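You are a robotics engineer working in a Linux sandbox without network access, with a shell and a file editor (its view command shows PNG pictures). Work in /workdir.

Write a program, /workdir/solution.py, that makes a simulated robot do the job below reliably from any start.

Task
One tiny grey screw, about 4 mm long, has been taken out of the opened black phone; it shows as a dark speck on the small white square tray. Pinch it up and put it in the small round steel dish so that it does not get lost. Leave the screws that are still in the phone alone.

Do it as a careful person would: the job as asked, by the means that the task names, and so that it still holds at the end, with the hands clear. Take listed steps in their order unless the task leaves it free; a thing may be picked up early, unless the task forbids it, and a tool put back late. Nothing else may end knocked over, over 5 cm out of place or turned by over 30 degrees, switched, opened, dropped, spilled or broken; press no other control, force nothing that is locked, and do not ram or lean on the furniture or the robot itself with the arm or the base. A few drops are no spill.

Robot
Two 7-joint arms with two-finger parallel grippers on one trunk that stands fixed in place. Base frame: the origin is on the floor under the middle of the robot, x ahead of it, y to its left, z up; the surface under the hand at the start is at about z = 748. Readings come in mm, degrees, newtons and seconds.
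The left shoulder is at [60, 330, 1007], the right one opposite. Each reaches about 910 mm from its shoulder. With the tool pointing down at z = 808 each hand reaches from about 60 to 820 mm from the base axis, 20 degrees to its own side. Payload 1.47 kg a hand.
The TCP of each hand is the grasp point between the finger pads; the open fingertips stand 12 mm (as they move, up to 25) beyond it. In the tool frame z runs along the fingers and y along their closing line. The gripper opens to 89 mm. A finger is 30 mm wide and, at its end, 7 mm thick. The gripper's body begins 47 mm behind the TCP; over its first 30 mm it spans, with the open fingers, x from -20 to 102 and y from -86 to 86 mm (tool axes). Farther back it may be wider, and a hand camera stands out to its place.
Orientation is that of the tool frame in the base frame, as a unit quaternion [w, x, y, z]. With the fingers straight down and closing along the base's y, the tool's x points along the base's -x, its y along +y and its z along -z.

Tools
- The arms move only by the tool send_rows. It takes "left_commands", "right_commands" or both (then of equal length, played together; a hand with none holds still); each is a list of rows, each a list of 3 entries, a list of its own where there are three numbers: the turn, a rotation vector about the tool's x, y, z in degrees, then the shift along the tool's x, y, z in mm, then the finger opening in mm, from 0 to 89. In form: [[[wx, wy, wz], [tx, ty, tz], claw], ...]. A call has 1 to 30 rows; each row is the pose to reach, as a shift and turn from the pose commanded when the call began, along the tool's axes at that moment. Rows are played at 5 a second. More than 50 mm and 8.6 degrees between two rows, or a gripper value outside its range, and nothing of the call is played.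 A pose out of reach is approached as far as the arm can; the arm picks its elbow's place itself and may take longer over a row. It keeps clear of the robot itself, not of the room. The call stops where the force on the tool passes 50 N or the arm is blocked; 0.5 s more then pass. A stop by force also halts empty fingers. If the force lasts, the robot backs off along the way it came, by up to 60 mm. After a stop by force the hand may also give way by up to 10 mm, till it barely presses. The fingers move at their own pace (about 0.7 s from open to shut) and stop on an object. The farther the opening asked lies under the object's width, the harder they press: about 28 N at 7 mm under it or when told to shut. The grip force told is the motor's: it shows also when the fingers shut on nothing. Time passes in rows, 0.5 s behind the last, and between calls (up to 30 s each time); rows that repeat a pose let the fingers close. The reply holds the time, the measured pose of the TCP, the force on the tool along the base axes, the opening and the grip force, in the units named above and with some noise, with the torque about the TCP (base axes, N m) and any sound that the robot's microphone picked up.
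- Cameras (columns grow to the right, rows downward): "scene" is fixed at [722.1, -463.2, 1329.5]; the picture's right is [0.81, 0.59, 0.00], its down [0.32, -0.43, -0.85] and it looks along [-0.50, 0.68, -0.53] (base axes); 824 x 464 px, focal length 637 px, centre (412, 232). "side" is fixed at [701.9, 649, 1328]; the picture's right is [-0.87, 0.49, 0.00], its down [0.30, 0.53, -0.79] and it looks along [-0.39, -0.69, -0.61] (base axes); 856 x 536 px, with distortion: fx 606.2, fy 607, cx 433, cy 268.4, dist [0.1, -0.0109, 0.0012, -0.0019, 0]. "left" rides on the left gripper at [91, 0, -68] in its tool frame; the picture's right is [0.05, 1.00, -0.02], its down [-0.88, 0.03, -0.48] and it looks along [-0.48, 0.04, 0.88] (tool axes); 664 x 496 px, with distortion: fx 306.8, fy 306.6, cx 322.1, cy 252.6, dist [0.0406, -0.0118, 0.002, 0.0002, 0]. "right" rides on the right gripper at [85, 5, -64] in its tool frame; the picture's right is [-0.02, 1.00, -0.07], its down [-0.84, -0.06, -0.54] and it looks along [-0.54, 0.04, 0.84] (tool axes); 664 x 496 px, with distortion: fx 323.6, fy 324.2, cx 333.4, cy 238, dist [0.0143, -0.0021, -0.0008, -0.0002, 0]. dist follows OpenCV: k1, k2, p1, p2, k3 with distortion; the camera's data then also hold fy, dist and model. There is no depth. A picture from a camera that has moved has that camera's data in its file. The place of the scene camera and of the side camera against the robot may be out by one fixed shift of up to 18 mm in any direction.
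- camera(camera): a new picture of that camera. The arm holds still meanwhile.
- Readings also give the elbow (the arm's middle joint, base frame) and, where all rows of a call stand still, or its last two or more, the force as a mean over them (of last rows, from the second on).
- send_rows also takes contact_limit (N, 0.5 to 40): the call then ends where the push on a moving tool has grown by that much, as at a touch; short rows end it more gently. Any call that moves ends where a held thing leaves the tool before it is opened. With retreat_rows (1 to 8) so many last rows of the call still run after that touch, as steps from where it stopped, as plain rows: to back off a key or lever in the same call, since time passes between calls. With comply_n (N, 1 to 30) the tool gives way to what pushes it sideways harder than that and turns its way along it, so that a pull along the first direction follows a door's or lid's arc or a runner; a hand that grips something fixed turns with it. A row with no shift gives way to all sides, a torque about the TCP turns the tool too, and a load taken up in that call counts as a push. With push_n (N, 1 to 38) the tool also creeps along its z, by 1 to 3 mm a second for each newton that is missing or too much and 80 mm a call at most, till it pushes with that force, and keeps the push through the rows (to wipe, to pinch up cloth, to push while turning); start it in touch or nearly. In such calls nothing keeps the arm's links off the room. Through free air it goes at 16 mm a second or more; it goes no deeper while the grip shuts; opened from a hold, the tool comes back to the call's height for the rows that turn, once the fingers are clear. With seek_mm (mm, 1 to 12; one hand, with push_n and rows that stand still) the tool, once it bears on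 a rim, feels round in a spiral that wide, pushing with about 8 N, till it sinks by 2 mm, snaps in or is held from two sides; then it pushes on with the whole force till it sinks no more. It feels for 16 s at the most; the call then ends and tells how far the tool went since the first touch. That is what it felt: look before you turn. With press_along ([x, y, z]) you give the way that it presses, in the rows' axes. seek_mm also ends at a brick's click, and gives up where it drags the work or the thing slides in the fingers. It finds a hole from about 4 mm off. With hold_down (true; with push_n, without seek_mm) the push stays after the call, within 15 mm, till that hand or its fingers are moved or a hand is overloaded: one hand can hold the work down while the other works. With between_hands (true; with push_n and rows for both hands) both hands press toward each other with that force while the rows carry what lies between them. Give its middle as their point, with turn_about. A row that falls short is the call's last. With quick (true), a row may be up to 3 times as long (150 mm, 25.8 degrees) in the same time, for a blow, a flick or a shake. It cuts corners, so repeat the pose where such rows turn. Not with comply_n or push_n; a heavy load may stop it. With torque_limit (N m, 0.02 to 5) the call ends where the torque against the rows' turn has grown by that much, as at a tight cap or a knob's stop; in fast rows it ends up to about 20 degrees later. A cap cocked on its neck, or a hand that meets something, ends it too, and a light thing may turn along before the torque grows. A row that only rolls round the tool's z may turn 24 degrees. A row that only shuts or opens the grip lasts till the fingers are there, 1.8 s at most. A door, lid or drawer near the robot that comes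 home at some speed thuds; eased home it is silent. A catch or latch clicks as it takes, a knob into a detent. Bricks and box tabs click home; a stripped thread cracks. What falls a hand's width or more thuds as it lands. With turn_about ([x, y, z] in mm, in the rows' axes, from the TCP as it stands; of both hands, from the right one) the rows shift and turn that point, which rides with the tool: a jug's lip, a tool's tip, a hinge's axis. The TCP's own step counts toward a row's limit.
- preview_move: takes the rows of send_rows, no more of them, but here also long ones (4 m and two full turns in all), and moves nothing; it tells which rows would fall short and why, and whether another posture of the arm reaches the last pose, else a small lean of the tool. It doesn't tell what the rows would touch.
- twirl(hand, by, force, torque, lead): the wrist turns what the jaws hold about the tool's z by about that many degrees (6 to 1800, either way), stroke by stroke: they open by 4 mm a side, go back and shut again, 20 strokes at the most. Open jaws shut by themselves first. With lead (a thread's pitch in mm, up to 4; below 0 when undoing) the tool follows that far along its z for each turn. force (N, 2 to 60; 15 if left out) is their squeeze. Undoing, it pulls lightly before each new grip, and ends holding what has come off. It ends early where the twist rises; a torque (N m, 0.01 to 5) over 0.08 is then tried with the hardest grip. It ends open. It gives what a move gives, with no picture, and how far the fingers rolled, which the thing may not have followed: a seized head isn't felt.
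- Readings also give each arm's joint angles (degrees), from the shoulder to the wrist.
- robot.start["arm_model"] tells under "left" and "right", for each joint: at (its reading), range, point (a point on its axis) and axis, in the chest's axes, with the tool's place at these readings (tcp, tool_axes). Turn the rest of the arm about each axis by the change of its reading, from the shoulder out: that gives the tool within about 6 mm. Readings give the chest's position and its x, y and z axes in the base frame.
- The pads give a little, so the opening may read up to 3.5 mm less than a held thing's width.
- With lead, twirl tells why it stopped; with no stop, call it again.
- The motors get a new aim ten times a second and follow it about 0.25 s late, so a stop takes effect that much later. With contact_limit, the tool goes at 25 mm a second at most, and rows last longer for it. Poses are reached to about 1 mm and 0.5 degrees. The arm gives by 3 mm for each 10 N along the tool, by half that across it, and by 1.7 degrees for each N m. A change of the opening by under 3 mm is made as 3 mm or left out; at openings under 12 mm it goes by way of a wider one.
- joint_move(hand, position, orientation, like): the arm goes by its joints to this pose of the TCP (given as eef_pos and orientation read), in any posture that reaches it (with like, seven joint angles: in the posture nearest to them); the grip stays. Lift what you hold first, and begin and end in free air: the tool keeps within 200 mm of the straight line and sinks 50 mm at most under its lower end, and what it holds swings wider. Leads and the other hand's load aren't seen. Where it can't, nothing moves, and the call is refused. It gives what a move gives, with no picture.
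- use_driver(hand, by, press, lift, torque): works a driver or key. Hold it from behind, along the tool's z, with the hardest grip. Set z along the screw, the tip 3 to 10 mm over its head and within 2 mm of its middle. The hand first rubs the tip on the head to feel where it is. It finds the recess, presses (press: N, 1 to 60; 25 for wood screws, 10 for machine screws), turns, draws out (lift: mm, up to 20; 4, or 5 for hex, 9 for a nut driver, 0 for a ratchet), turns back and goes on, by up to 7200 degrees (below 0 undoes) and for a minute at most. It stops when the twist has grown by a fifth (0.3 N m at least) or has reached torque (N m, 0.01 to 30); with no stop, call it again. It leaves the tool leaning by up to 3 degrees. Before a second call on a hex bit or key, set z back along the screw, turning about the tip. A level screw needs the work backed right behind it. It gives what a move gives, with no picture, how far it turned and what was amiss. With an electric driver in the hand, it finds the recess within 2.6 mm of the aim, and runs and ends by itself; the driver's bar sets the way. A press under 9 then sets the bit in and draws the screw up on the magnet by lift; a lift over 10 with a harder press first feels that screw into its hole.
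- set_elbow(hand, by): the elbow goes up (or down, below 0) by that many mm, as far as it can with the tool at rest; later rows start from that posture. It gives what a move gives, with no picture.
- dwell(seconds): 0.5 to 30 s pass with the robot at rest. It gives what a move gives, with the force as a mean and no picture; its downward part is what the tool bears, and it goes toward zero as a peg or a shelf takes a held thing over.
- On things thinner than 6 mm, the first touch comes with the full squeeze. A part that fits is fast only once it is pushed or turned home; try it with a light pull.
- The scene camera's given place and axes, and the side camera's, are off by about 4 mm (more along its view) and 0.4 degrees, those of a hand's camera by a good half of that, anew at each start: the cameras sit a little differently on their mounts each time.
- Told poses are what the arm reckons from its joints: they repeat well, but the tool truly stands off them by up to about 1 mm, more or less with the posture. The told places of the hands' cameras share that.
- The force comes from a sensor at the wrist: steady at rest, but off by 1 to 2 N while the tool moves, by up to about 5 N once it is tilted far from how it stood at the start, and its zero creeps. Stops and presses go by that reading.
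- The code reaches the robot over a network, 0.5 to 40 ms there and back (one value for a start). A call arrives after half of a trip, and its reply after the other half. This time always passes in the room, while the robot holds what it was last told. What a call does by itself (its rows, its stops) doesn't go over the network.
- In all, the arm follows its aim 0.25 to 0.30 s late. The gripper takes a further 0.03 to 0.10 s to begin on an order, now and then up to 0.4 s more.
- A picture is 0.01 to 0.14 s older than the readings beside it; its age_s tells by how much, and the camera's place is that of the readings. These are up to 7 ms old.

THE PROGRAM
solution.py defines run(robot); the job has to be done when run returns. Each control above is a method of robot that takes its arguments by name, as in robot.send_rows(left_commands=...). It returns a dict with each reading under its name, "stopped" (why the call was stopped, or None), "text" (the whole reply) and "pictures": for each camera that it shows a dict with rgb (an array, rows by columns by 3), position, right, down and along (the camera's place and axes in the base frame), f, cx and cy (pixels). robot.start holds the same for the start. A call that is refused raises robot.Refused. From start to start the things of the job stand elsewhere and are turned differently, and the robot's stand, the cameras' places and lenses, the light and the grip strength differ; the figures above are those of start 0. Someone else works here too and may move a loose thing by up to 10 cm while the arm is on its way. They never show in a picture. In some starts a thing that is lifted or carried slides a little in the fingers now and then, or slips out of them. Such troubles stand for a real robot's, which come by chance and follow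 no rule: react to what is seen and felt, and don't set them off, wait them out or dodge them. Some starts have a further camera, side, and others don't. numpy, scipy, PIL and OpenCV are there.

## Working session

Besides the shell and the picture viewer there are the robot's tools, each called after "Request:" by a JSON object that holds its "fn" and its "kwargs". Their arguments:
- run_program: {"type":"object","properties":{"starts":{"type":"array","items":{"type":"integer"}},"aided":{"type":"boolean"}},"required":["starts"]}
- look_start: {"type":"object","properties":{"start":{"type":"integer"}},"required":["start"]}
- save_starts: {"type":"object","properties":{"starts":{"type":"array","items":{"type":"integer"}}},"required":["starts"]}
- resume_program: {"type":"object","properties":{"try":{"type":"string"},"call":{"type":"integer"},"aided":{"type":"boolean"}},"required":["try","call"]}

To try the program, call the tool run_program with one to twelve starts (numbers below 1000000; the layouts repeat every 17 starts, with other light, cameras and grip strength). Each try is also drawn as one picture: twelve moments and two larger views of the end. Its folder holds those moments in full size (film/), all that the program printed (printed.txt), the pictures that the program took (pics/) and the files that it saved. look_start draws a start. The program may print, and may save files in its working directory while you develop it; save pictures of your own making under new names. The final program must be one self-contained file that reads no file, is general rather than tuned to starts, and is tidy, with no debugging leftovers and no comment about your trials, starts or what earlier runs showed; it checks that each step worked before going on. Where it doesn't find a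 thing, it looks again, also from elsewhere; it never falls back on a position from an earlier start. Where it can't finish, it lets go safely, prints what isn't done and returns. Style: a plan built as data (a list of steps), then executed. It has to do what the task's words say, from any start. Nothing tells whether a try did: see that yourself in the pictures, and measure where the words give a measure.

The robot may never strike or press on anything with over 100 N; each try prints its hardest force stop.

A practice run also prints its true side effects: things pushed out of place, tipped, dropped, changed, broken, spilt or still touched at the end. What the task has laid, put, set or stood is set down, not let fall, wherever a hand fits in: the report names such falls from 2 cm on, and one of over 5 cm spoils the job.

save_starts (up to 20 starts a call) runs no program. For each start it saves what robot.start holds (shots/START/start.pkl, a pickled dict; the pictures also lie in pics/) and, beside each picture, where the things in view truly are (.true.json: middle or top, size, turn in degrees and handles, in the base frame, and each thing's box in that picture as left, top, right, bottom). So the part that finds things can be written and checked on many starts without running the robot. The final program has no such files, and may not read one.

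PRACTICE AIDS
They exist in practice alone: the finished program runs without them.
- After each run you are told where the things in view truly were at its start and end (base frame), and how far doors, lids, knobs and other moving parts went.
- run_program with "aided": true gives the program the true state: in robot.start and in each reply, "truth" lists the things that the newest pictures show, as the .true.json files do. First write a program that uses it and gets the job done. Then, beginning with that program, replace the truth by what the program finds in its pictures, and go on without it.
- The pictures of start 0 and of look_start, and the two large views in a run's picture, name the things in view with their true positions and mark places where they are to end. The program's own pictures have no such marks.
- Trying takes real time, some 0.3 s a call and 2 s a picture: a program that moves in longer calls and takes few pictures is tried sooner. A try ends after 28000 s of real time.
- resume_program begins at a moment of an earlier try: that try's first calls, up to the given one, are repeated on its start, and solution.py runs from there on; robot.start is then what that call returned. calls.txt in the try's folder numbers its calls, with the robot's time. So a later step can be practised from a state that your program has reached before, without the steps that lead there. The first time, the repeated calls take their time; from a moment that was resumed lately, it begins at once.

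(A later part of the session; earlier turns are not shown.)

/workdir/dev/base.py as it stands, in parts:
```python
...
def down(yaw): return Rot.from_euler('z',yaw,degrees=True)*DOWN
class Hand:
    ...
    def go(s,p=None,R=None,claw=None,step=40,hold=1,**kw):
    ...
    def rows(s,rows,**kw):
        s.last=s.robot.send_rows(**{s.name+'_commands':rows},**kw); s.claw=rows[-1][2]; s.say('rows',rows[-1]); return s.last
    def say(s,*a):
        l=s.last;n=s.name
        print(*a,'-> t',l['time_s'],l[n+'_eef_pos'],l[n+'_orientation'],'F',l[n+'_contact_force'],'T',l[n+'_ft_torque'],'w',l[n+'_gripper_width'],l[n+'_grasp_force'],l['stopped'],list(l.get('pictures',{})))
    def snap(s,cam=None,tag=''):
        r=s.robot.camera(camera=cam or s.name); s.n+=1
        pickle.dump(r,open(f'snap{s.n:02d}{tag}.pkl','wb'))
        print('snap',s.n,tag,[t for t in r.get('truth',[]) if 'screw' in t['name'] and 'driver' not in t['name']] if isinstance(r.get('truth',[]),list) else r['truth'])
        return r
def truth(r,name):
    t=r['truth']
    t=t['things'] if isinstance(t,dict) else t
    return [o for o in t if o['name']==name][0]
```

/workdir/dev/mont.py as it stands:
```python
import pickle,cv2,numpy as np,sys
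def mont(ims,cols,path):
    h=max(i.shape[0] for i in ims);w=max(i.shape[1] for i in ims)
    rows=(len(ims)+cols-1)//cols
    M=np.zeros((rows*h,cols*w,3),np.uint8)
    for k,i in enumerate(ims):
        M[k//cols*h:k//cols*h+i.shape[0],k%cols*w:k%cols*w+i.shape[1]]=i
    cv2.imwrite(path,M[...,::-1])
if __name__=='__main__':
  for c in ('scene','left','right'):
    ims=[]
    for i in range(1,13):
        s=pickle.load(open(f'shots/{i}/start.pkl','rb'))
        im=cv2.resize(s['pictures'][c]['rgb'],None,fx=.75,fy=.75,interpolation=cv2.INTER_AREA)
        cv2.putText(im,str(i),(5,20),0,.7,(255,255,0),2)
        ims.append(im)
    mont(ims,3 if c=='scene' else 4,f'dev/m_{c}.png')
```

View /workdir/dev/m.png

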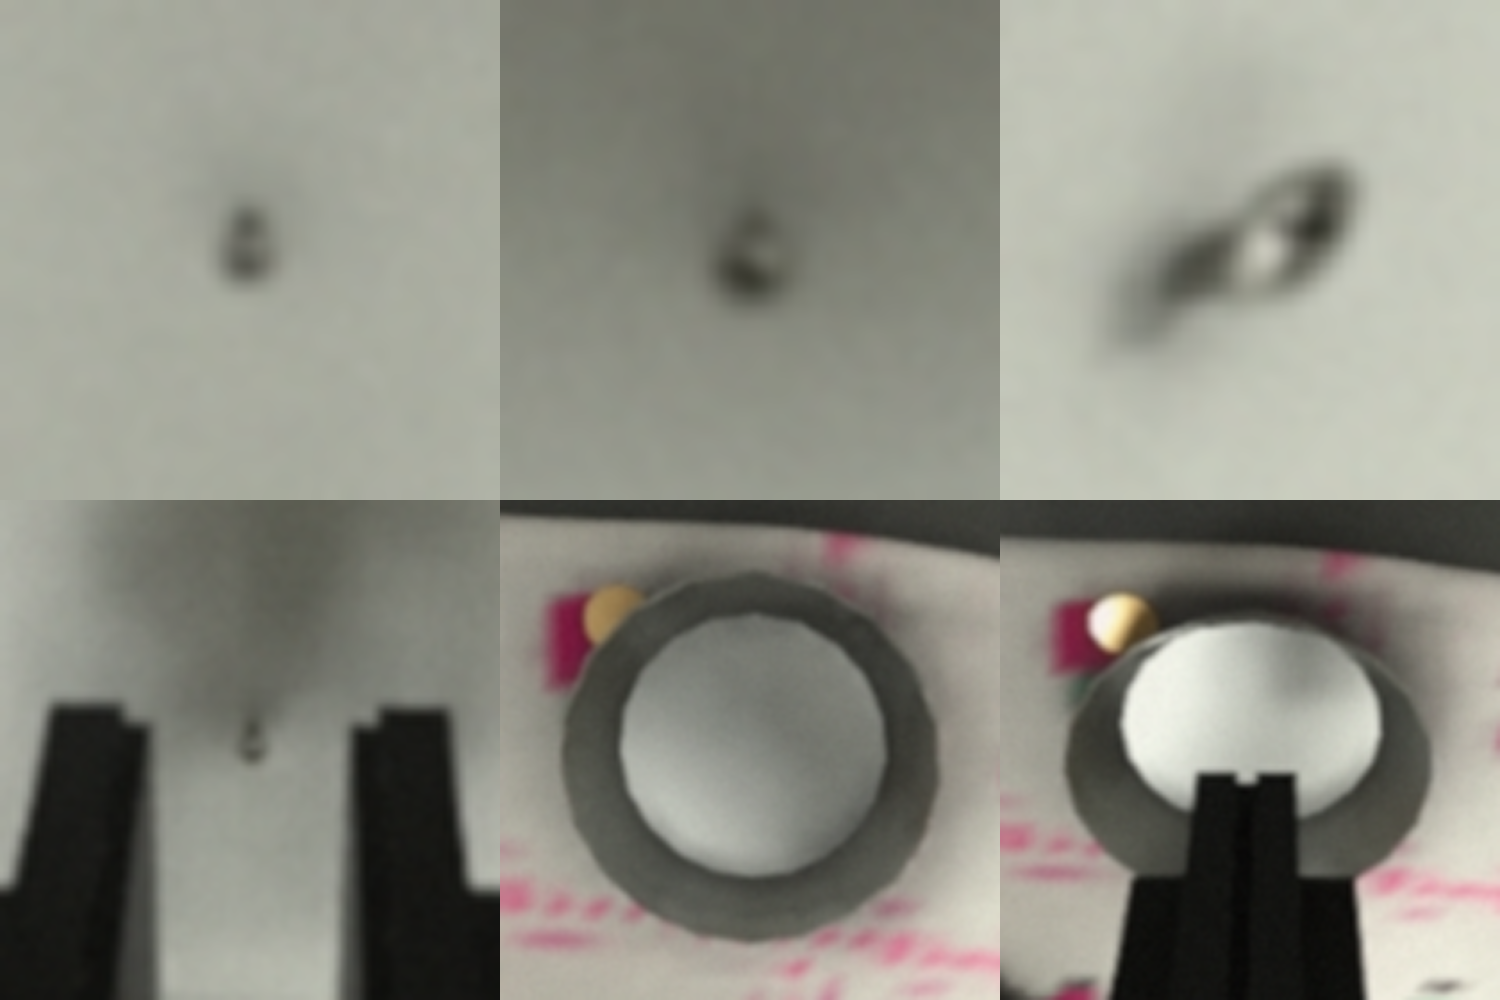

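Request:
{"fn": "run_program", "kwargs": {"starts": [2], "aided": true}}

```text
start 2: the program ran to its end; ended at 42 s after 43 calls; force stops 0; side effects: none; picture: runs/003_start2/film.png
truly, at the start (base frame, mm): screw dish middle [534.0, 31.0, 763.0], turned 71.0 degrees; battery tray middle [417.0, 117.0, 756.0], turned 88.0 degrees; bottle cap middle [574.0, 472.0, 891.0], turned 83.0 degrees; wrist strap middle [622.0, -185.0, 764.0], its own corners [[694.0, -200.0, 763.0], [695.0, -180.0, 763.0], [695.0, -180.0, 762.0], [694.0, -200.0, 762.0]], 54% lying open; wrist strap middle [634.0, -164.0, 763.0], its own corners [[696.0, -193.0, 759.0], [702.0, -173.0, 759.0], [702.0, -173.0, 757.0], [696.0, -193.0, 757.0]], 61% lying open; key tag middle [642.0, -193.0, 758.0], turned to -0.3 degrees (shut -85.0, open 85.0); back cover middle [659.0, -67.0, 760.0], turned -143.0 degrees; phone middle [545.0, -373.0, 795.0], turned 152.0 degrees; distilled water bottle middle [574.0, 472.0, 825.0], turned 83.0 degrees; phone middle [555.0, -378.0, 796.0], turned 152.0 degrees; phone middle [565.0, -377.0, 796.0], turned 152.0 degrees; phone middle [574.0, -381.0, 796.0], turned 152.0 degrees; phone frame middle [584.0, -381.0, 796.0], turned 152.0 degrees; key ring middle [706.0, -190.0, 758.0], turned 84.0 degrees; phone middle [596.0, -380.0, 792.0], turned 152.0 degrees; phone middle [606.0, -375.0, 791.0], turned 152.0 degrees
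truly, at the end (base frame, mm): screw dish middle [602.0, 101.0, 763.0], turned 71.0 degrees; battery tray middle [417.0, 117.0, 756.0], turned 88.0 degrees; back cover middle [659.0, -67.0, 760.0], turned -143.0 degrees; swivel cap middle [678.0, 129.0, 763.0], turned to 0.0 degrees (shut 0.0, open 360.0); black screwdriver middle [715.0, 67.0, 763.0], turned -60.0 degrees; wrist strap middle [634.0, -164.0, 763.0], its own corners [[696.0, -193.0, 759.0], [702.0, -173.0, 759.0], [702.0, -173.0, 757.0], [696.0, -193.0, 757.0]], 61% lying open; long brush middle [697.0, 176.0, 762.0], turned 7.0 degrees; wrist strap middle [622.0, -185.0, 764.0], its own corners [[694.0, -200.0, 763.0], [695.0, -180.0, 763.0], [695.0, -180.0, 762.0], [694.0, -200.0, 762.0]], 54% lying open; key tag middle [642.0, -193.0, 758.0], turned to -0.3 degrees (shut -85.0, open 85.0); orange screwdriver middle [662.0, 243.0, 762.0], turned 157.0 degrees; key ring middle [706.0, -190.0, 758.0], turned 84.0 degrees; blue star screwdriver middle [696.0, 257.0, 762.0], turned 178.0 degrees; speaker cover middle [821.0, -78.0, 763.0], turned -16.0 degrees; phone battery middle [836.0, -27.0, 762.0], turned -16.0 degrees; open phone middle [839.0, -15.0, 760.0], turned -16.0 degrees; swivel cap middle [757.0, 255.0, 762.0], turned to 0.0 degrees (shut 0.0, open 360.0)
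truly, parts that move: key tag turns from -85 (shut) to 85 (open) degrees: -0.3 at the start, -0.3 to -0.3 on the way, -0.3 at the end; swivel cap turns from 0 (shut) to 360 (open) degrees: 0 at the start, 0 to 0 on the way, 0 at the end; tweezer leg turns from 0 (shut) to 4 (open) degrees: -0 at the start, -0 to -0 on the way, -0 at the end; swivel cap turns from 0 (shut) to 360 (open) degrees: 0 at the start, 0 to 0 on the way, 0 at the end; swivel cap turns from 0 (shut) to 360 (open) degrees: 0 at the start, 0 to 0 on the way, 0 at the end; swivel cap turns from 0 (shut) to 360 (open) degrees: -0 at the start, -0 to -0 on the way, -0 at the end; chain link turns from -85 (shut) to 85 (open) degrees: 0.1 at the start, 0.1 to 0.1 on the way, 0.1 at the end
] T [0.06, -0.01, 0.01] w 0.0 22.7 None []
snap 7  [{'name': 'loose screw', 'centre': [418.0, 117.0, 758.0], 'size': [3.0, 3.0, 4.0], 'yaw': 89.0, 'tilt': 0, 'foot_top_z': [756.0, 760.0]}, {'name': 'screw dish', 'centre': [577.0, 76.0, 763.0], 'size': [54.0, 53.0, 13.0], 'yaw': 70.0, 'tilt': 0, 'foot_top_z': [756.0, 770.0]}]
go [534.  31. 775.] -> t 35.3 [533.8, 31.6, 780.6] [0.002, 0.0, 1.0, -0.001] F [0.3, -0.2, 0.3] T [0.05, 0.01, 0.0] w 0.0 22.4 stopped in row 20 (left hand): the force on the tool changed by as much as was asked; the commanded pose now lies on the row's line, as far along as the tool got []
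snap 8  [{'name': 'screw dish', 'centre': [602.0, 101.0, 763.0], 'size': [54.0, 53.0, 13.0], 'yaw': 71.0, 'tilt': 0, 'foot_top_z': [756.0, 770.0]}]
rows [[0, 0, 0], [0, 0, -1], 0] -> t 36.2 [533.9, 30.5, 781.7] [0.002, 0.0, 1.0, -0.001] F [-0.3, -0.1, 0.1] T [0.0, -0.04, 0.0] w 0.0 22.2 None []
rows [[0, 0, 0], [0, 0, 0], 12] -> t 37.8 [533.5, 31.3, 781.6] [0.002, 0.0, 1.0, -0.001] F [-0.2, -0.1, 0.0] T [0.01, -0.04, 0.0] w 12.0 0.1 None []
time_s: 37.8
left_eef_pos: [533.5, 31.3, 781.6]
left_orientation: [0.002, 0.0, 1.0, -0.001]
left_contact_force: [-0.2, -0.1, 0.0]
left_mean force: [-0.19, -0.04, 0.0]
left_ft_torque: [0.01, -0.04, 0.0]
left_gripper_width: 12.0
left_grasp_force: 0.1
left_joint angles: [65.8, 38.0, -37.8, 105.6, 31.0,
snap 9  [{'name': 'loose screw', 'centre': [418.0, 117.0, 758.0], 'size': [3.0, 3.0, 4.0], 'yaw': 89.0, 'tilt': 0, 'foot_top_z': [756.0, 760.0]}, {'name': 'screw dish', 'centre': [602.0, 101.0, 763.0], 'size': [54.0, 53.0, 13.0], 'yaw': 71.0, 'tilt': 0, 'foot_top_z': [756.0, 770.0]}]
go [534.  31. 808.] -> t 39.7 [534.7, 30.6, 807.9] [-0.002, -0.001, 1.0, 0.001] F [0.2, -0.5, -0.2] T [0.06, 0.03, 0.0] w 12.0 0.1 None []
snap 10  [{'name': 'loose screw', 'centre': [418.0, 117.0, 758.0], 'size': [3.0, 3.0, 4.0], 'yaw': 89.0, 'tilt': 0, 'foot_top_z': [756.0, 760.0]}, {'name': 'screw dish', 'centre': [602.0, 101.0, 763.0], 'size': [54.0, 53.0, 13.0], 'yaw': 71.0, 'tilt': 0, 'foot_top_z': [756.0, 770.0]}]
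go [584.  31. 813.] -> t 40.9 [583.9, 31.4, 813.1] [0.0, 0.004, 1.0, -0.002] F [-0.1, -0.1, -0.2] T [0.01, -0.01, 0.01] w 12.0 0.0 None []
snap 11  [{'name': 'screw dish', 'centre': [602.0, 101.0, 763.0], 'size': [54.0, 53.0, 13.0], 'yaw': 71.0, 'tilt': 0, 'foot_top_z': [756.0, 770.0]}]
go [534.  31. 963.] -> t 42.4 [533.7, 29.5, 963.2] [0.002, -0.001, 1.0, 0.001] F [0.2, 0.3, 0.0] T [-0.05, 0.03, 0.0] w 12.0 0.0 None []
```

```bash
cd /workdir/runs/003_start2; cut -c1-330 printed.txt ; cd /workdir; cat > dev/snaps.py <<'E'
import sys,pickle,glob;sys.path.insert(0,'dev')
from mont import *
ims=[]
d=sys.argv[1]; x,y,r=map(int,sys.argv[2:5])
for f in sorted(glob.glob(d+'/snap*.pkl')):
    rr=pickle.load(open(f,'rb'))
    for c,p in rr['pictures'].items():
        p=np.pad(p['rgb'],((300,300),(300,300),(0,0)))
        im=cv2.resize(p[y-r+300:y+r+300,x-r+300:x+r+300],(400,400),interpolation=cv2.INTER_CUBIC)
        cv2.putText(im,f.split('/')[-1],(5,20),0,.6,(255,255,0),1)
        ims.append(im)
mont(ims,4,'dev/m.png')
E
python dev/snaps.py runs/003_start2 315 290 80
```

```text
go [417. 117. 876.] -> t 2.0 [417.1, 117.1, 876.1] [-0.002, 0.0, 1.0, 0.001] F [-0.1, -0.3, -0.3] T [0.04, -0.01, 0.01] w 13.6 0.1 None []
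go [417. 117. 796.] -> t 3.5 [417.3, 117.6, 795.7] [0.003, 0.0, 1.0, -0.001] F [-0.4, -0.2, -0.1] T [0.03, -0.06, 0.0] w 13.6 0.1 None []
go [417. 117. 788.] -> t 4.7 [416.8, 116.3, 788.0] [-0.003, 0.0, 1.0, 0.001] F [0.0, 0.2, -0.1] T [-0.02, 0.01, 0.01] w 13.6 0.1 None []
go [417. 117. 774.] -> t 8.2 [417.3, 116.3, 781.2] [0.001, 0.0, 1.0, 0.002] F [-0.3, -0.1, -0.1] T [0.01, -0.03, 0.01] w 13.6 0.1 stopped in row 15 (left hand): the force on the tool changed by as much as was asked; the commanded pose now lies on the row's line, as far along as the tool got []
time_s: 8.2
left_eef_pos: [417.3, 116.3, 781.2]
left_orientation: [0.001, 0.0, 1.0, 0.002]
left_contact_force: [-0.3, -0.1, -0.1]
left_ft_torque: [0.01, -0.03, 0.01]
left_gripper_width: 13.6
left_grasp_force: 0.1
left_joint angles: [79.9, 15.1, -47.3, 139.5, 20.8, 31.8, -164.2]
left_elbow: [117.1, 2
snap 1  [{'name': 'loose screw', 'centre': [417.0, 117.0, 758.0], 'size': [3.0, 3.0, 4.0], 'yaw': 88.0, 'tilt': 0, 'foot_top_z': [756.0, 760.0]}, {'name': 'screw dish', 'centre': [534.0, 31.0, 763.0], 'size': [54.0, 53.0, 13.0], 'yaw': 71.0, 'tilt': 0, 'foot_top_z': [756.0, 770.0]}]
dwell -> t 9.2 [417.3, 116.3, 781.2] [0.001, 0.0, 1.0, 0.002] F [-0.4, -0.2, -0.2] T [0.02, -0.03, 0.0] w 13.6 0.1 None []
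rows [[0, 0, 0], [0, 0, 0], 14] -> t 10.2 [417.3, 116.3, 781.2] [0.001, 0.0, 1.0, 0.002] F [-0.3, -0.1, -0.3] T [0.03, -0.02, 0.0] w 13.6 0.1 None []
rows [[0, 0, 0], [0, 0, 0.3], 14] -> t 11.1 [417.3, 116.3, 781.2] [0.001, 0.0, 1.0, 0.002] F [-0.4, -0.1, -0.2] T [0.01, -0.04, 0.01] w 13.6 0.0 None []
rows [[0, 0, 0], [0, 0, 0.3], 14] -> t 12.0 [417.4, 116.2, 781.1] [0.001, 0.0, 1.0, 0.002] F [-0.8, 0.2, 2.1] T [0.02, -0.01, 0.01] w 13.6 0.1 None []
rows [[0, 0, 0], [0, 0, 0.3], 14] -> t 12.9 [417.4, 116.1, 781.1] [0.001, 0.0, 1.0, 0.002] F [-0.6, 0.1, 2.2] T [0.01, 0.0, 0.01] w 13.6 0.1 None []
rows [[0, 0, 0], [0, 0, 0.3], 14] -> t 13.9 [417.5, 116.1, 781.1] [0.001, 0.0, 1.0, 0.002] F [-0.5, -0.1, 2.1] T [0.02, 0.0, 0.01] w 13.6 0.2 None []
rows [[0, 0, 0], [0, 0, 0.3], 14] -> t 14.8 [417.5, 116.1, 781.1] [0.001, 0.0, 1.0, 0.002] F [-0.5, -0.1, 2.1] T [0.03, 0.0, 0.01] w 13.6 0.0 None []
rows [[0, 0, 0], [0, 0, -0.3], 14] -> t 15.8 [417.5, 116.1, 781.1] [0.001, 0.0, 1.0, 0.002] F [-0.3, -0.2, 2.1] T [0.04, 0.0, 0.01] w 13.6 0.0 None []
rows [[0, 0, 0], [0, 0, -0.3], 14] -> t 16.7 [417.5, 116.1, 781.1] [0.001, 0.0, 1.0, 0.002] F [-0.3, -0.2, 2.2] T [0.01, -0.02, 0.01] w 13.6 0.0 None []
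rows [[0, 0, 0], [0, 0, -0.3], 14] -> t 17.6 [417.5, 116.1, 781.1] [0.001, 0.0, 1.0, 0.002] F [-0.4, -0.2, 2.2] T [0.02, -0.02, 0.01] w 13.6 0.1 None []
rows [[0, 0, 0], [0, 0, -0.3], 14] -> t 18.6 [417.0, 117.4, 781.3] [0.001, 0.0, 1.0, 0.002] F [0.0, -0.2, 0.7] T [0.05, 0.01, 0.0] w 13.6 0.1 None []
rows [[0, 0, 0], [0, 0, -0.3], 14] -> t 19.5 [417.1, 117.2, 781.3] [0.001, 0.0, 1.0, 0.002] F [-0.3, -0.3, 0.4] T [0.05, -0.01, 0.0] w 13.6 0.0 None []
rows [[0, 0, 0], [0, 0, -0.3], 14] -> t 20.4 [417.1, 117.2, 781.3] [0.001, 0.0, 1.0, 0.002] F [-0.1, -0.4, 0.3] T [0.06, 0.01, 0.0] w 13.6 0.1 None []
rows [[0, 0, 0], [0, 0, -0.3], 14] -> t 21.4 [417.1, 117.2, 781.3] [0.001, 0.0, 1.0, 0.002] F [-0.2, -0.4, 0.5] T [0.06, -0.01, 0.01] w 13.6 0.0 None []
rows [[0, 0, 0], [0, 0, -0.3], 14] -> t 22.3 [416.9, 117.2, 782.3] [0.001, 0.0, 1.0, 0.002] F [0.0, -0.3, 0.0] T [0.05, 0.0, 0.01] w 13.6 0.0 None []
rows [[0, 0, 0], [0, 0, -0.4], 14] -> t 23.2 [416.9, 117.1, 782.3] [0.002, 0.0, 1.0, 0.002] F [0.0, -0.3, 0.0] T [0.05, 0.0, 0.01] w 13.6 0.1 None []
snap 2  [{'name': 'loose screw', 'centre': [417.0, 117.0, 758.0], 'size': [3.0, 3.0, 4.0], 'yaw': 88.0, 'tilt': 0, 'foot_top_z': [756.0, 760.0]}, {'name': 'screw dish', 'centre': [534.0, 31.0, 763.0], 'size': [54.0, 53.0, 13.0], 'yaw': 71.0, 'tilt': 0, 'foot_top_z': [756.0, 770.0]}]
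rows [[0, 0, 0], [0, 0, 0], 0] -> t 25.0 [417.5, 116.6, 783.7] [0.003, 0.0, 1.0, -0.003] F [-0.3, 0.1, 3.3] T [0.04, 0.0, 0.01] w 0.0 22.1 None []
time_s: 25.0
left_eef_pos: [417.5, 116.6, 783.7]
left_orientation: [0.003, 0.0, 1.0, -0.003]
left_contact_force: [-0.3, 0.1, 3.3]
left_mean force: [-0.29, 0.03, 2.67]
left_ft_torque: [0.04, 0.0, 0.01]
left_gripper_width: 0.0
left_grasp_force: 22.1
left_joint angles: [79.9, 14.3, -47.5, 139.9, 20.5, 
snap 3  [{'name': 'screw dish', 'centre': [534.0, 31.0, 763.0], 'size': [54.0, 53.0, 13.0], 'yaw': 71.0, 'tilt': 0, 'foot_top_z': [756.0, 770.0]}]
go [417.5 116.6 793.7] -> t 25.9 [417.7, 116.8, 789.3] [0.003, 0.0, 1.0, -0.003] F [-0.2, -0.2, 0.1] T [0.03, -0.03, 0.0] w 0.0 22.8 stopped in row 3 (left hand): the held thing left the tool; the commanded pose is now the measured one []
snap 4  [{'name': 'screw dish', 'centre': [534.0, 31.0, 763.0], 'size': [54.0, 53.0, 13.0], 'yaw': 71.0, 'tilt': 0, 'foot_top_z': [756.0, 770.0]}]
go [467. 117. 806.] -> t 27.0 [466.8, 116.8, 805.4] [0.003, 0.0, 1.0, -0.002] F [-0.2, -0.1, 0.1] T [0.01, -0.03, 0.0] w 0.0 22.9 None []
snap 5  [{'name': 'loose screw', 'centre': [418.0, 117.0, 758.0], 'size': [3.0, 3.0, 4.0], 'yaw': 89.0, 'tilt': 0, 'foot_top_z': [756.0, 760.0]}, {'name': 'screw dish', 'centre': [534.0, 31.0, 763.0], 'size': [54.0, 53.0, 13.0], 'yaw': 71.0, 'tilt': 0, 'foot_top_z': [756.0, 770.0]}]
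go [467. 117. 846.] -> t 28.2 [467.2, 117.7, 846.4] [-0.001, 0.0, 1.0, -0.001] F [0.1, -0.1, -0.3] T [0.01, 0.01, 0.0] w 0.0 23.2 None []
go [534.  31. 853.] -> t 29.5 [533.9, 30.6, 852.8] [0.002, -0.001, 1.0, 0.003] F [0.0, -0.3, -0.1] T [0.04, 0.01, 0.0] w 0.0 22.8 None []
snap 6  [{'name': 'loose screw', 'centre': [418.0, 117.0, 758.0], 'size': [3.0, 3.0, 4.0], 'yaw': 89.0, 'tilt': 0, 'foot_top_z': [756.0, 760.0]}, {'name': 'screw dish', 'centre': [534.0, 31.0, 763.0], 'size': [54.0, 53.0, 13.0], 'yaw': 71.0, 'tilt': 0, 'foot_top_z': [756.0, 770.0]}]
go [534.  31. 798.] -> t 30.7 [533.8, 30.6, 798.5] [-0.002, 0.0, 1.0, -0.003] F [-0.1, -0.4, 0.1] T [0.06, -0.01, 0.01] w 0.0 22.7 None []
snap 7  [{'name': 'loose screw', 'centre': [418.0, 117.0, 758.0], 'size': [3.0, 3.0, 4.0], 'yaw': 89.0, 'tilt': 0, 'foot_top_z': [756.0, 760.0]}, {'name': 'screw dish', 'centre': [577.0, 76.0, 763.0], 'size': [54.0, 53.0, 13.0], 'yaw': 70.0, 'tilt': 0, 'foot_top_z': [756.0, 770.0]}]
go [534.  31. 775.] -> t 35.3 [533.8, 31.6, 780.6] [0.002, 0.0, 1.0, -0.001] F [0.3, -0.2, 0.3] T [0.05, 0.01, 0.0] w 0.0 22.4 stopped in row 20 (left hand): the force on the tool changed by as much as was asked; the commanded pose now lies on the row's line, as far along as the tool got []
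snap 8  [{'name': 'screw dish', 'centre': [602.0, 101.0, 763.0], 'size': [54.0, 53.0, 13.0], 'yaw': 71.0, 'tilt': 0, 'foot_top_z': [756.0, 770.0]}]
rows [[0, 0, 0], [0, 0, -1], 0] -> t 36.2 [533.9, 30.5, 781.7] [0.002, 0.0, 1.0, -0.001] F [-0.3, -0.1, 0.1] T [0.0, -0.04, 0.0] w 0.0 22.2 None []
rows [[0, 0, 0], [0, 0, 0], 12] -> t 37.8 [533.5, 31.3, 781.6] [0.002, 0.0, 1.0, -0.001] F [-0.2, -0.1, 0.0] T [0.01, -0.04, 0.0] w 12.0 0.1 None []
time_s: 37.8
left_eef_pos: [533.5, 31.3, 781.6]
left_orientation: [0.002, 0.0, 1.0, -0.001]
left_contact_force: [-0.2, -0.1, 0.0]
left_mean force: [-0.19, -0.04, 0.0]
left_ft_torque: [0.01, -0.04, 0.0]
left_gripper_width: 12.0
left_grasp_force: 0.1
left_joint angles: [65.8, 38.0, -37.8, 105.6, 31.0,
snap 9  [{'name': 'loose screw', 'centre': [418.0, 117.0, 758.0], 'size': [3.0, 3.0, 4.0], 'yaw': 89.0, 'tilt': 0, 'foot_top_z': [756.0, 760.0]}, {'name': 'screw dish', 'centre': [602.0, 101.0, 763.0], 'size': [54.0, 53.0, 13.0], 'yaw': 71.0, 'tilt': 0, 'foot_top_z': [756.0, 770.0]}]
go [534.  31. 808.] -> t 39.7 [534.7, 30.6, 807.9] [-0.002, -0.001, 1.0, 0.001] F [0.2, -0.5, -0.2] T [0.06, 0.03, 0.0] w 12.0 0.1 None []
snap 10  [{'name': 'loose screw', 'centre': [418.0, 117.0, 758.0], 'size': [3.0, 3.0, 4.0], 'yaw': 89.0, 'tilt': 0, 'foot_top_z': [756.0, 760.0]}, {'name': 'screw dish', 'centre': [602.0, 101.0, 763.0], 'size': [54.0, 53.0, 13.0], 'yaw': 71.0, 'tilt': 0, 'foot_top_z': [756.0, 770.0]}]
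go [584.  31. 813.] -> t 40.9 [583.9, 31.4, 813.1] [0.0, 0.004, 1.0, -0.002] F [-0.1, -0.1, -0.2] T [0.01, -0.01, 0.01] w 12.0 0.0 None []
snap 11  [{'name': 'screw dish', 'centre': [602.0, 101.0, 763.0], 'size': [54.0, 53.0, 13.0], 'yaw': 71.0, 'tilt': 0, 'foot_top_z': [756.0, 770.0]}]
go [534.  31. 963.] -> t 42.4 [533.7, 29.5, 963.2] [0.002, -0.001, 1.0, 0.001] F [0.2, 0.3, 0.0] T [-0.05, 0.03, 0.0] w 12.0 0.0 None []
```

View /workdir/dev/m.png

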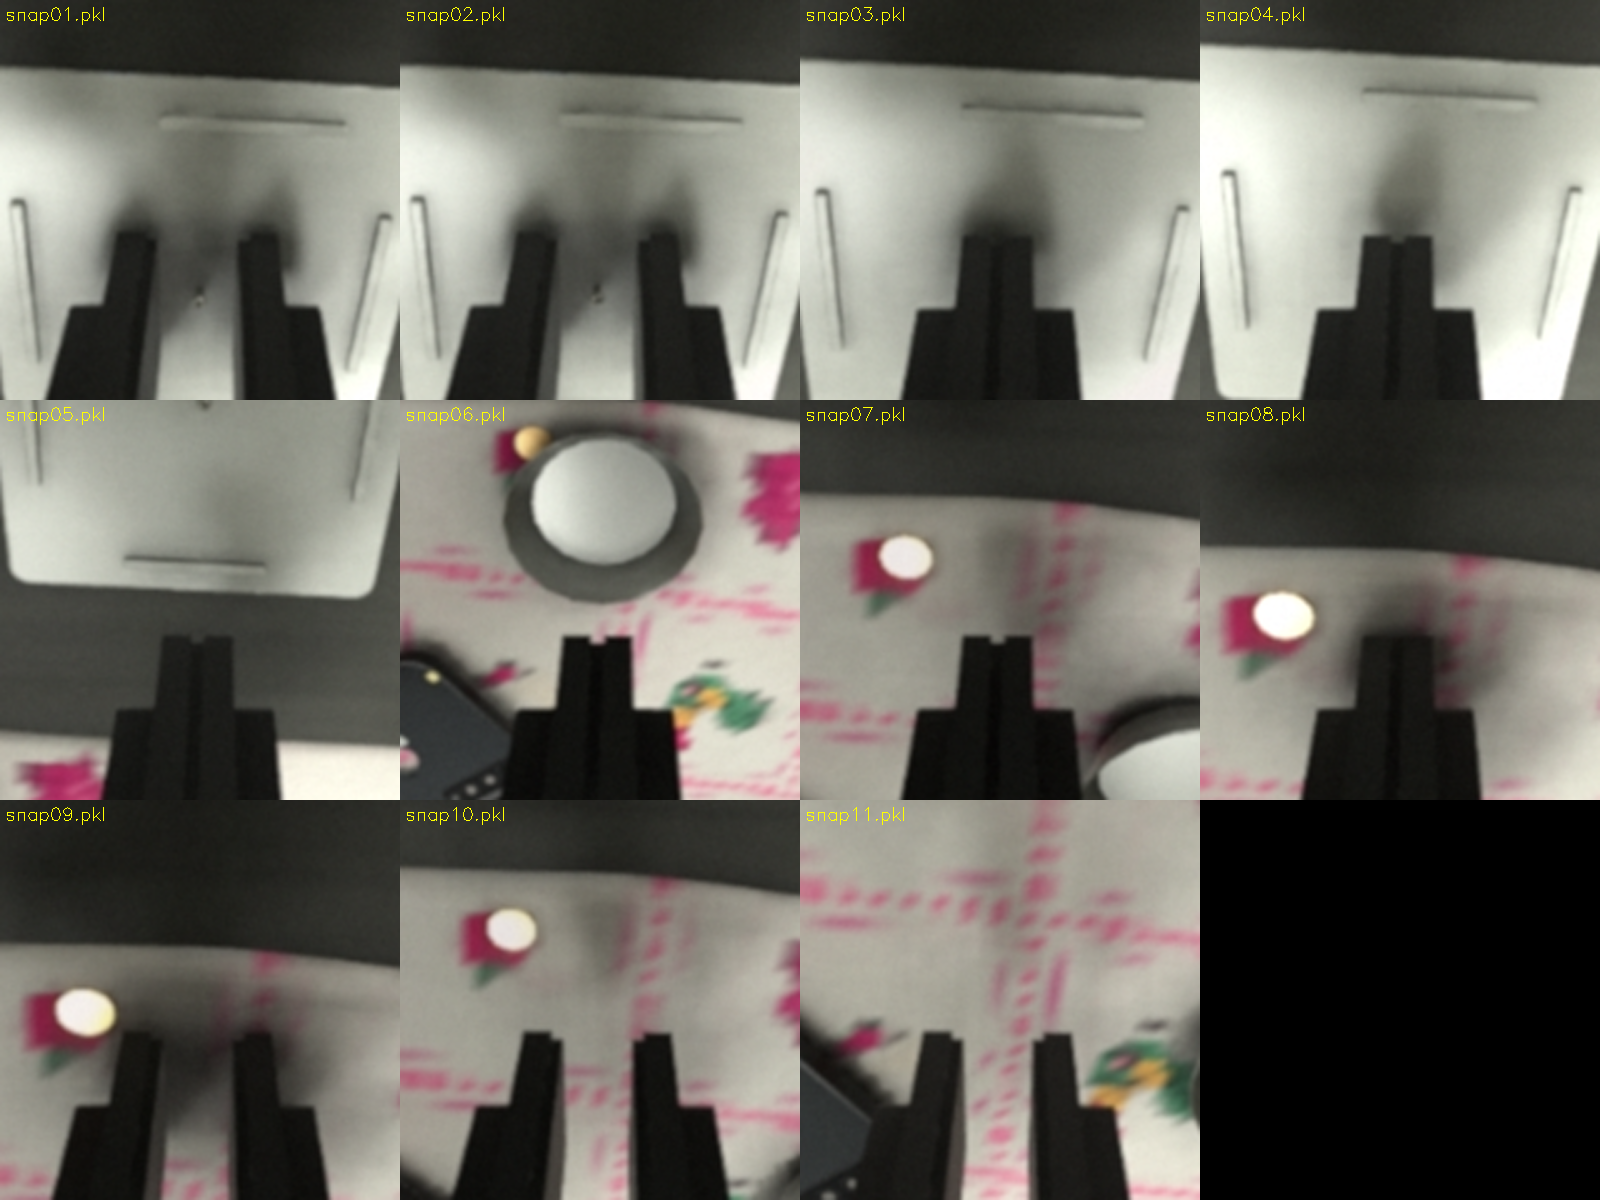

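```bash
cd /workdir; sed -i "s/print('snap',s.n,tag,.*/print('snap',s.n,tag,[(t['name'],t['centre'],t.get('tilt'),t.get('yaw'),t.get('foot_top_z')) for t in r.get('truth',[]) if t['name'] in ('loose screw','screw dish','battery tray')])/; s/,l\[n+'_orientation'\],'F'/,'F'/; s/,'T',l\[n+'_ft_torque'\]//; s/l\['stopped'\],list(l.get('pictures',{})))/(l['stopped'] or '')[:70])/" dev/base.py
cat dev/base.py - > solution.py <<'E'
def run(robot):
    T=np.array(truth(robot.start,'battery tray')['centre'])
    h=Hand(robot,'left' if T[1]>0 else 'right')
    h.go(T+[0,0,120],down(0),claw=14)
    for w in (2.0,1.5,1.0,0):
        print('=== w',w)
        h.go(T+[45,0,45],down(0),claw=14,hold=10); r=h.snap()
        try: S=np.array(truth(r,'loose screw')['centre'])
        except IndexError: return
        T=np.array(truth(r,'battery tray')['centre'])
        S[2]=T[2]; S[0]+=6
        h.go(S+[0,0,34],down(0),claw=14,hold=2)
        h.go(S+[0,0,18],down(0),step=0.6,contact_limit=2); h.snap()
        h.rows([[[0,0,0],[0,0,0.7],14]]*2)
        h.rows([[[0,0,0],[0,0,0],w]]*4); h.snap()
        p=h.pos
        h.go(p+[0,0,20],step=3); h.snap()
        h.go(p+[0,0,100]); h.go(p+[0,0,10]); 
        h.go(p+[0,0,-5],step=0.6,contact_limit=2)
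        h.rows([[[0,0,0],[0,0,0],14]]*4)
        h.go(p+[0,0,20],step=5)
    h.go(T+[45,0,45],down(0),claw=14,hold=2); r=h.snap()
E
```

```text
(no output)
```

Request:
{"fn": "run_program", "kwargs": {"starts": [2,4], "aided": true}}

```text
start 2: the program ran to its end; ended at 92 s after 63 calls; force stops 1, the hardest at 77 N; side effects: none; picture: runs/004_start2/film.png
truly, at the start (base frame, mm): screw dish middle [534.0, 31.0, 763.0], turned 71.0 degrees; battery tray middle [417.0, 117.0, 756.0], turned 88.0 degrees; bottle cap middle [574.0, 472.0, 891.0], turned 83.0 degrees; wrist strap middle [622.0, -185.0, 764.0], its own corners [[694.0, -200.0, 763.0], [695.0, -180.0, 763.0], [695.0, -180.0, 762.0], [694.0, -200.0, 762.0]], 54% lying open; wrist strap middle [634.0, -164.0, 763.0], its own corners [[696.0, -193.0, 759.0], [702.0, -173.0, 759.0], [702.0, -173.0, 757.0], [696.0, -193.0, 757.0]], 61% lying open; key tag middle [642.0, -193.0, 758.0], turned to -0.3 degrees (shut -85.0, open 85.0); back cover middle [659.0, -67.0, 760.0], turned -143.0 degrees; phone middle [545.0, -373.0, 795.0], turned 152.0 degrees; distilled water bottle middle [574.0, 472.0, 825.0], turned 83.0 degrees; phone middle [555.0, -378.0, 796.0], turned 152.0 degrees; phone middle [565.0, -377.0, 796.0], turned 152.0 degrees; phone middle [574.0, -381.0, 796.0], turned 152.0 degrees; phone frame middle [584.0, -381.0, 796.0], turned 152.0 degrees; key ring middle [706.0, -190.0, 758.0], turned 84.0 degrees; phone middle [596.0, -380.0, 792.0], turned 152.0 degrees; phone middle [606.0, -375.0, 791.0], turned 152.0 degrees
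truly, at the end (base frame, mm): loose screw middle [428.0, 123.0, 758.0], turned 98.0 degrees; screw dish middle [534.0, 31.0, 763.0], turned 71.0 degrees; battery tray middle [418.0, 100.0, 756.0], turned 90.0 degrees; swivel cap middle [678.0, 129.0, 763.0], turned to 0.0 degrees (shut 0.0, open 360.0); black screwdriver middle [715.0, 67.0, 763.0], turned -60.0 degrees; long brush middle [697.0, 176.0, 762.0], turned 7.0 degrees; orange screwdriver middle [662.0, 243.0, 762.0], turned 157.0 degrees; back cover middle [659.0, -67.0, 760.0], turned -143.0 degrees; blue star screwdriver middle [696.0, 257.0, 762.0], turned 178.0 degrees; blue cross screwdriver middle [672.0, 309.0, 762.0], turned 180.0 degrees; wrist strap middle [634.0, -164.0, 763.0], its own corners [[696.0, -193.0, 759.0], [702.0, -173.0, 759.0], [702.0, -173.0, 757.0], [696.0, -193.0, 757.0]], 61% lying open; wrist strap middle [622.0, -185.0, 764.0], its own corners [[694.0, -200.0, 763.0], [695.0, -180.0, 763.0], [695.0, -180.0, 762.0], [694.0, -200.0, 762.0]], 54% lying open; swivel cap middle [757.0, 255.0, 762.0], turned to 0.0 degrees (shut 0.0, open 360.0); swivel cap middle [733.0, 308.0, 762.0], turned to -0.0 degrees (shut 0.0, open 360.0); key tag middle [642.0, -193.0, 758.0], turned to -0.3 degrees (shut -85.0, open 85.0); phone middle [545.0, -373.0, 795.0], turned 152.0 degrees
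truly, parts that move: key tag turns from -85 (shut) to 85 (open) degrees: -0.3 at the start, -0.3 to -0.3 on the way, -0.3 at the end; swivel cap turns from 0 (shut) to 360 (open) degrees: 0 at the start, 0 to 0 on the way, 0 at the end; tweezer leg turns from 0 (shut) to 4 (open) degrees: -0 at the start, -0 to -0 on the way, -0 at the end; swivel cap turns from 0 (shut) to 360 (open) degrees: 0 at the start, 0 to 0 on the way, 0 at the end; swivel cap turns from 0 (shut) to 360 (open) degrees: 0 at the start, 0 to 0 on the way, 0 at the end; swivel cap turns from 0 (shut) to 360 (open) degrees: -0 at the start, -0 to -0 on the way, -0 at the end
 w 0.0 21.2 stopped in row 19 (left hand): the force on the tool changed by as muc
rows [[0, 0, 0], [0, 0, 0], 14] -> t 66.3 [427.0, 118.5, 782.5] F [-0.1, 0.0, -0.3] w 14.0 0.0 
go [427.  118.8 802. ] -> t 67.9 [427.0, 118.9, 802.1] F [-0.1, 0.0, -0.2] w 14.0 0.1 
=== w 0
go [463. 119. 801.] -> t 70.6 [462.8, 119.1, 801.1] F [-0.1, -0.2, 0.0] w 14.0 0.0 
snap 13  [('loose screw', [419.0, 118.0, 757.0], 79, -5.0, [755.0, 759.0]), ('screw dish', [534.0, 31.0, 763.0], 0, 71.0, [756.0, 770.0]), ('battery tray', [418.0, 103.0, 756.0], 0, 92.0, [755.0, 758.0])]
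go [425. 118. 790.] -> t 71.8 [425.0, 118.8, 789.6] F [-0.2, -0.2, 0.0] w 14.0 0.0 
go [425. 118. 774.] -> t 75.9 [425.5, 117.9, 781.2] F [-0.3, -0.2, 0.0] w 14.0 0.1 stopped in row 18 (left hand): the force on the tool changed by as muc
snap 14  [('loose screw', [420.0, 118.0, 757.0], 79, -5.0, [755.0, 759.0]), ('screw dish', [534.0, 31.0, 763.0], 0, 71.0, [756.0, 770.0]), ('battery tray', [419.0, 103.0, 756.0], 0, 92.0, [755.0, 758.0])]
rows [[0, 0, 0], [0, 0, 0.7], 14] -> t 76.8 [425.7, 117.8, 781.1] F [-0.6, -0.1, 2.2] w 14.0 0.1 
rows [[0, 0, 0], [0, 0, 0], 0] -> t 78.1 [425.6, 118.5, 782.6] F [-0.1, 0.3, 0.2] w 0.0 22.4 stopped in row 2 (left hand): the force on the tool passed its limit a
snap 15  [('screw dish', [534.0, 31.0, 763.0], 0, 71.0, [756.0, 770.0]), ('battery tray', [418.0, 99.0, 756.0], 0, 90.0, [755.0, 758.0])]
go [425.6 118.5 802.6] -> t 80.2 [425.7, 118.9, 803.1] F [0.1, 0.0, -0.1] w 0.0 22.4 
snap 16  [('loose screw', [428.0, 119.0, 757.0], 80, -171.0, [755.0, 759.0]), ('screw dish', [534.0, 31.0, 763.0], 0, 71.0, [756.0, 770.0]), ('battery tray', [418.0, 99.0, 756.0], 0, 90.0, [755.0, 758.0])]
go [425.6 118.5 882.6] -> t 81.4 [426.0, 117.2, 882.7] F [-0.1, -0.2, 0.0] w 0.0 23.0 
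go [425.6 118.5 792.6] -> t 82.7 [425.8, 119.1, 792.2] F [-0.2, 0.0, 0.0] w 0.0 22.3 
go [425.6 118.5 777.6] -> t 87.1 [425.3, 119.0, 782.7] F [-0.1, -0.3, 0.3] w 0.0 22.8 stopped in row 19 (left hand): the force on the tool changed by as muc
rows [[0, 0, 0], [0, 0, 0], 14] -> t 88.7 [425.4, 118.9, 783.1] F [0.0, -0.1, 1.5] w 14.0 0.0 
go [425.6 118.5 802.6] -> t 90.2 [425.7, 118.2, 802.0] F [0.0, -0.3, -0.2] w 14.0 0.0 
go [463. 103. 801.] -> t 91.5 [462.9, 102.9, 800.9] F [0.0, -0.3, -0.2] w 14.0 0.0 
snap 17  [('loose screw', [428.0, 123.0, 758.0], 180, 98.0, [756.0, 760.0]), ('screw dish', [534.0, 31.0, 763.0], 0, 71.0, [756.0, 770.0]), ('battery tray', [418.0, 100.0, 756.0], 0, 90.0, [755.0, 758.0])]

start 4: the program ran to its end; ended at 98 s after 63 calls; force stops 0; side effects: none; picture: runs/004_start4/film.png
truly, at the start (base frame, mm): screw dish middle [637.0, 114.0, 750.0], turned -35.0 degrees; battery tray middle [467.0, -37.0, 744.0], turned 96.0 degrees; wrist strap middle [697.0, -149.0, 752.0], its own corners [[771.0, -153.0, 751.0], [769.0, -134.0, 751.0], [769.0, -134.0, 749.0], [771.0, -153.0, 749.0]], 54% lying open; bottle cap middle [577.0, 533.0, 879.0], turned 75.0 degrees; orange screwdriver middle [692.0, 268.0, 750.0], turned -165.0 degrees; long brush middle [718.0, 219.0, 749.0], turned 15.0 degrees; wrist strap middle [706.0, -126.0, 750.0], its own corners [[771.0, -146.0, 746.0], [774.0, -125.0, 746.0], [774.0, -125.0, 745.0], [771.0, -147.0, 745.0]], 61% lying open; blue star screwdriver middle [705.0, 299.0, 750.0], turned -174.0 degrees; swivel cap middle [747.0, 159.0, 751.0], turned to 0.0 degrees (shut 0.0, open 360.0); key tag middle [718.0, -154.0, 745.0], turned to -0.3 degrees (shut -85.0, open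 85.0); blue cross screwdriver middle [698.0, 351.0, 750.0], turned -180.0 degrees; back cover middle [716.0, -27.0, 748.0], turned -135.0 degrees; black screwdriver middle [774.0, 92.0, 751.0], turned -68.0 degrees; distilled water bottle middle [577.0, 533.0, 813.0], turned 75.0 degrees; swivel cap middle [765.0, 306.0, 750.0], turned to 0.0 degrees (shut 0.0, open 360.0)
truly, at the end (base frame, mm): loose screw middle [470.0, -35.0, 745.0], turned 156.0 degrees; screw dish middle [637.0, 114.0, 750.0], turned -35.0 degrees; battery tray middle [468.0, -34.0, 744.0], turned 96.0 degrees; back cover middle [716.0, -27.0, 748.0], turned -135.0 degrees; wrist strap middle [706.0, -126.0, 750.0], its own corners [[771.0, -146.0, 746.0], [774.0, -125.0, 746.0], [774.0, -125.0, 745.0], [771.0, -147.0, 745.0]], 61% lying open; wrist strap middle [697.0, -149.0, 752.0], its own corners [[771.0, -153.0, 751.0], [769.0, -134.0, 751.0], [769.0, -134.0, 749.0], [771.0, -153.0, 749.0]], 54% lying open; key tag middle [718.0, -154.0, 745.0], turned to -0.3 degrees (shut -85.0, open 85.0); key ring middle [781.0, -141.0, 746.0], turned 92.0 degrees; black screwdriver middle [774.0, 92.0, 751.0], turned -68.0 degrees; swivel cap middle [747.0, 159.0, 751.0], turned to 0.0 degrees (shut 0.0, open 360.0); long brush middle [718.0, 219.0, 749.0], turned 15.0 degrees; phone battery middle [877.0, 23.0, 750.0], turned -1.0 degrees; orange screwdriver middle [692.0, 268.0, 750.0], turned -165.0 degrees; open phone middle [877.0, 35.0, 747.0], turned -1.0 degrees; board cover middle [878.0, 83.0, 751.0], turned -1.0 degrees; gold phone middle [878.0, -154.0, 747.0], turned 68.0 degrees
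truly, parts that move: swivel cap turns from 0 (shut) to 360 (open) degrees: 0 at the start, 0 to 0 on the way, 0 at the end; key tag turns from -85 (shut) to 85 (open) degrees: -0.3 at the start, -0.3 to -0.3 on the way, -0.3 at the end; swivel cap turns from 0 (shut) to 360 (open) degrees: 0 at the start, 0 to 0 on the way, 0 at the end; swivel cap turns from 0 (shut) to 360 (open) degrees: 0 at the start, 0 to 0 on the way, 0 at the end
78.3] -> t 65.7 [472.5, -33.6, 778.0] F [-0.1, 0.1, -0.1] w 2.5 23.5 
go [472.9 -34.1 763.3] -> t 70.1 [473.1, -33.5, 768.4] F [-0.2, 0.2, 0.2] w 2.5 23.2 stopped in row 20 (right hand): the force on the tool changed by as mu
rows [[0, 0, 0], [0, 0, 0], 14] -> t 71.7 [473.1, -33.4, 768.9] F [0.0, 0.2, 1.5] w 14.1 0.2 
go [472.9 -34.1 788.3] -> t 73.2 [472.8, -34.5, 788.0] F [0.0, 0.0, 0.1] w 14.1 0.1 
=== w 0
go [512. -36. 789.] -> t 76.0 [511.7, -35.7, 789.0] F [0.0, 0.0, 0.1] w 14.1 0.0 
snap 13  [('loose screw', [469.0, -34.0, 745.0], 0, 113.0, [744.0, 747.0]), ('screw dish', [637.0, 114.0, 750.0], 0, -35.0, [744.0, 757.0]), ('battery tray', [468.0, -36.0, 744.0], 0, 96.0, [743.0, 746.0])]
go [475. -34. 778.] -> t 77.2 [475.2, -34.2, 777.6] F [0.1, 0.1, -0.1] w 14.1 0.1 
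go [475. -34. 762.] -> t 81.2 [475.6, -34.1, 768.8] F [-0.3, 0.1, 0.2] w 14.1 0.1 stopped in row 17 (right hand): the force on the tool changed by as mu
snap 14  [('loose screw', [469.0, -34.0, 745.0], 0, 113.0, [744.0, 747.0]), ('screw dish', [637.0, 114.0, 750.0], 0, -35.0, [744.0, 757.0]), ('battery tray', [468.0, -35.0, 744.0], 0, 96.0, [743.0, 746.0])]
rows [[0, 0, 0], [0, 0, 0.7], 14] -> t 82.2 [475.8, -34.0, 768.7] F [0.0, 0.2, 2.2] w 14.1 0.1 
rows [[0, 0, 0], [0, 0, 0], 0] -> t 83.9 [475.5, -33.7, 768.3] F [0.2, -0.1, 2.1] w 3.6 24.2 
snap 15  [('screw dish', [637.0, 114.0, 750.0], 0, -35.0, [744.0, 757.0]), ('battery tray', [468.0, -32.0, 744.0], 0, 96.0, [743.0, 746.0])]
go [475.5 -33.7 788.3] -> t 86.1 [475.0, -34.0, 788.1] F [-0.2, 0.1, -0.1] w 3.6 23.9 
snap 16  [('screw dish', [637.0, 114.0, 750.0], 0, -35.0, [744.0, 757.0]), ('battery tray', [468.0, -32.0, 744.0], 0, 96.0, [743.0, 746.0])]
go [475.5 -33.7 868.3] -> t 87.5 [476.3, -33.7, 868.6] F [0.0, 0.2, 0.0] w 3.6 24.4 
go [475.5 -33.7 778.3] -> t 88.8 [474.4, -34.6, 778.3] F [0.0, 0.2, 0.1] w 3.6 23.7 
go [475.5 -33.7 763.3] -> t 93.2 [476.2, -33.9, 768.4] F [0.1, 0.0, 0.4] w 3.6 24.4 stopped in row 19 (right hand): the force on the tool changed by as mu
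rows [[0, 0, 0], [0, 0, 0], 14] -> t 94.8 [476.4, -33.8, 768.8] F [0.2, 0.3, 1.2] w 14.1 0.0 
go [475.5 -33.7 788.3] -> t 96.3 [474.8, -33.2, 787.6] F [-0.1, 0.0, 0.0] w 14.1 0.0 
go [513. -36. 789.] -> t 97.5 [513.0, -36.2, 788.9] F [-0.1, 0.1, 0.0] w 14.1 0.1 
snap 17  [('loose screw', [470.0, -35.0, 745.0], 79, 156.0, [743.0, 747.0]), ('screw dish', [637.0, 114.0, 750.0], 0, -35.0, [744.0, 757.0]), ('battery tray', [468.0, -34.0, 744.0], 0, 96.0, [743.0, 746.0])]
```

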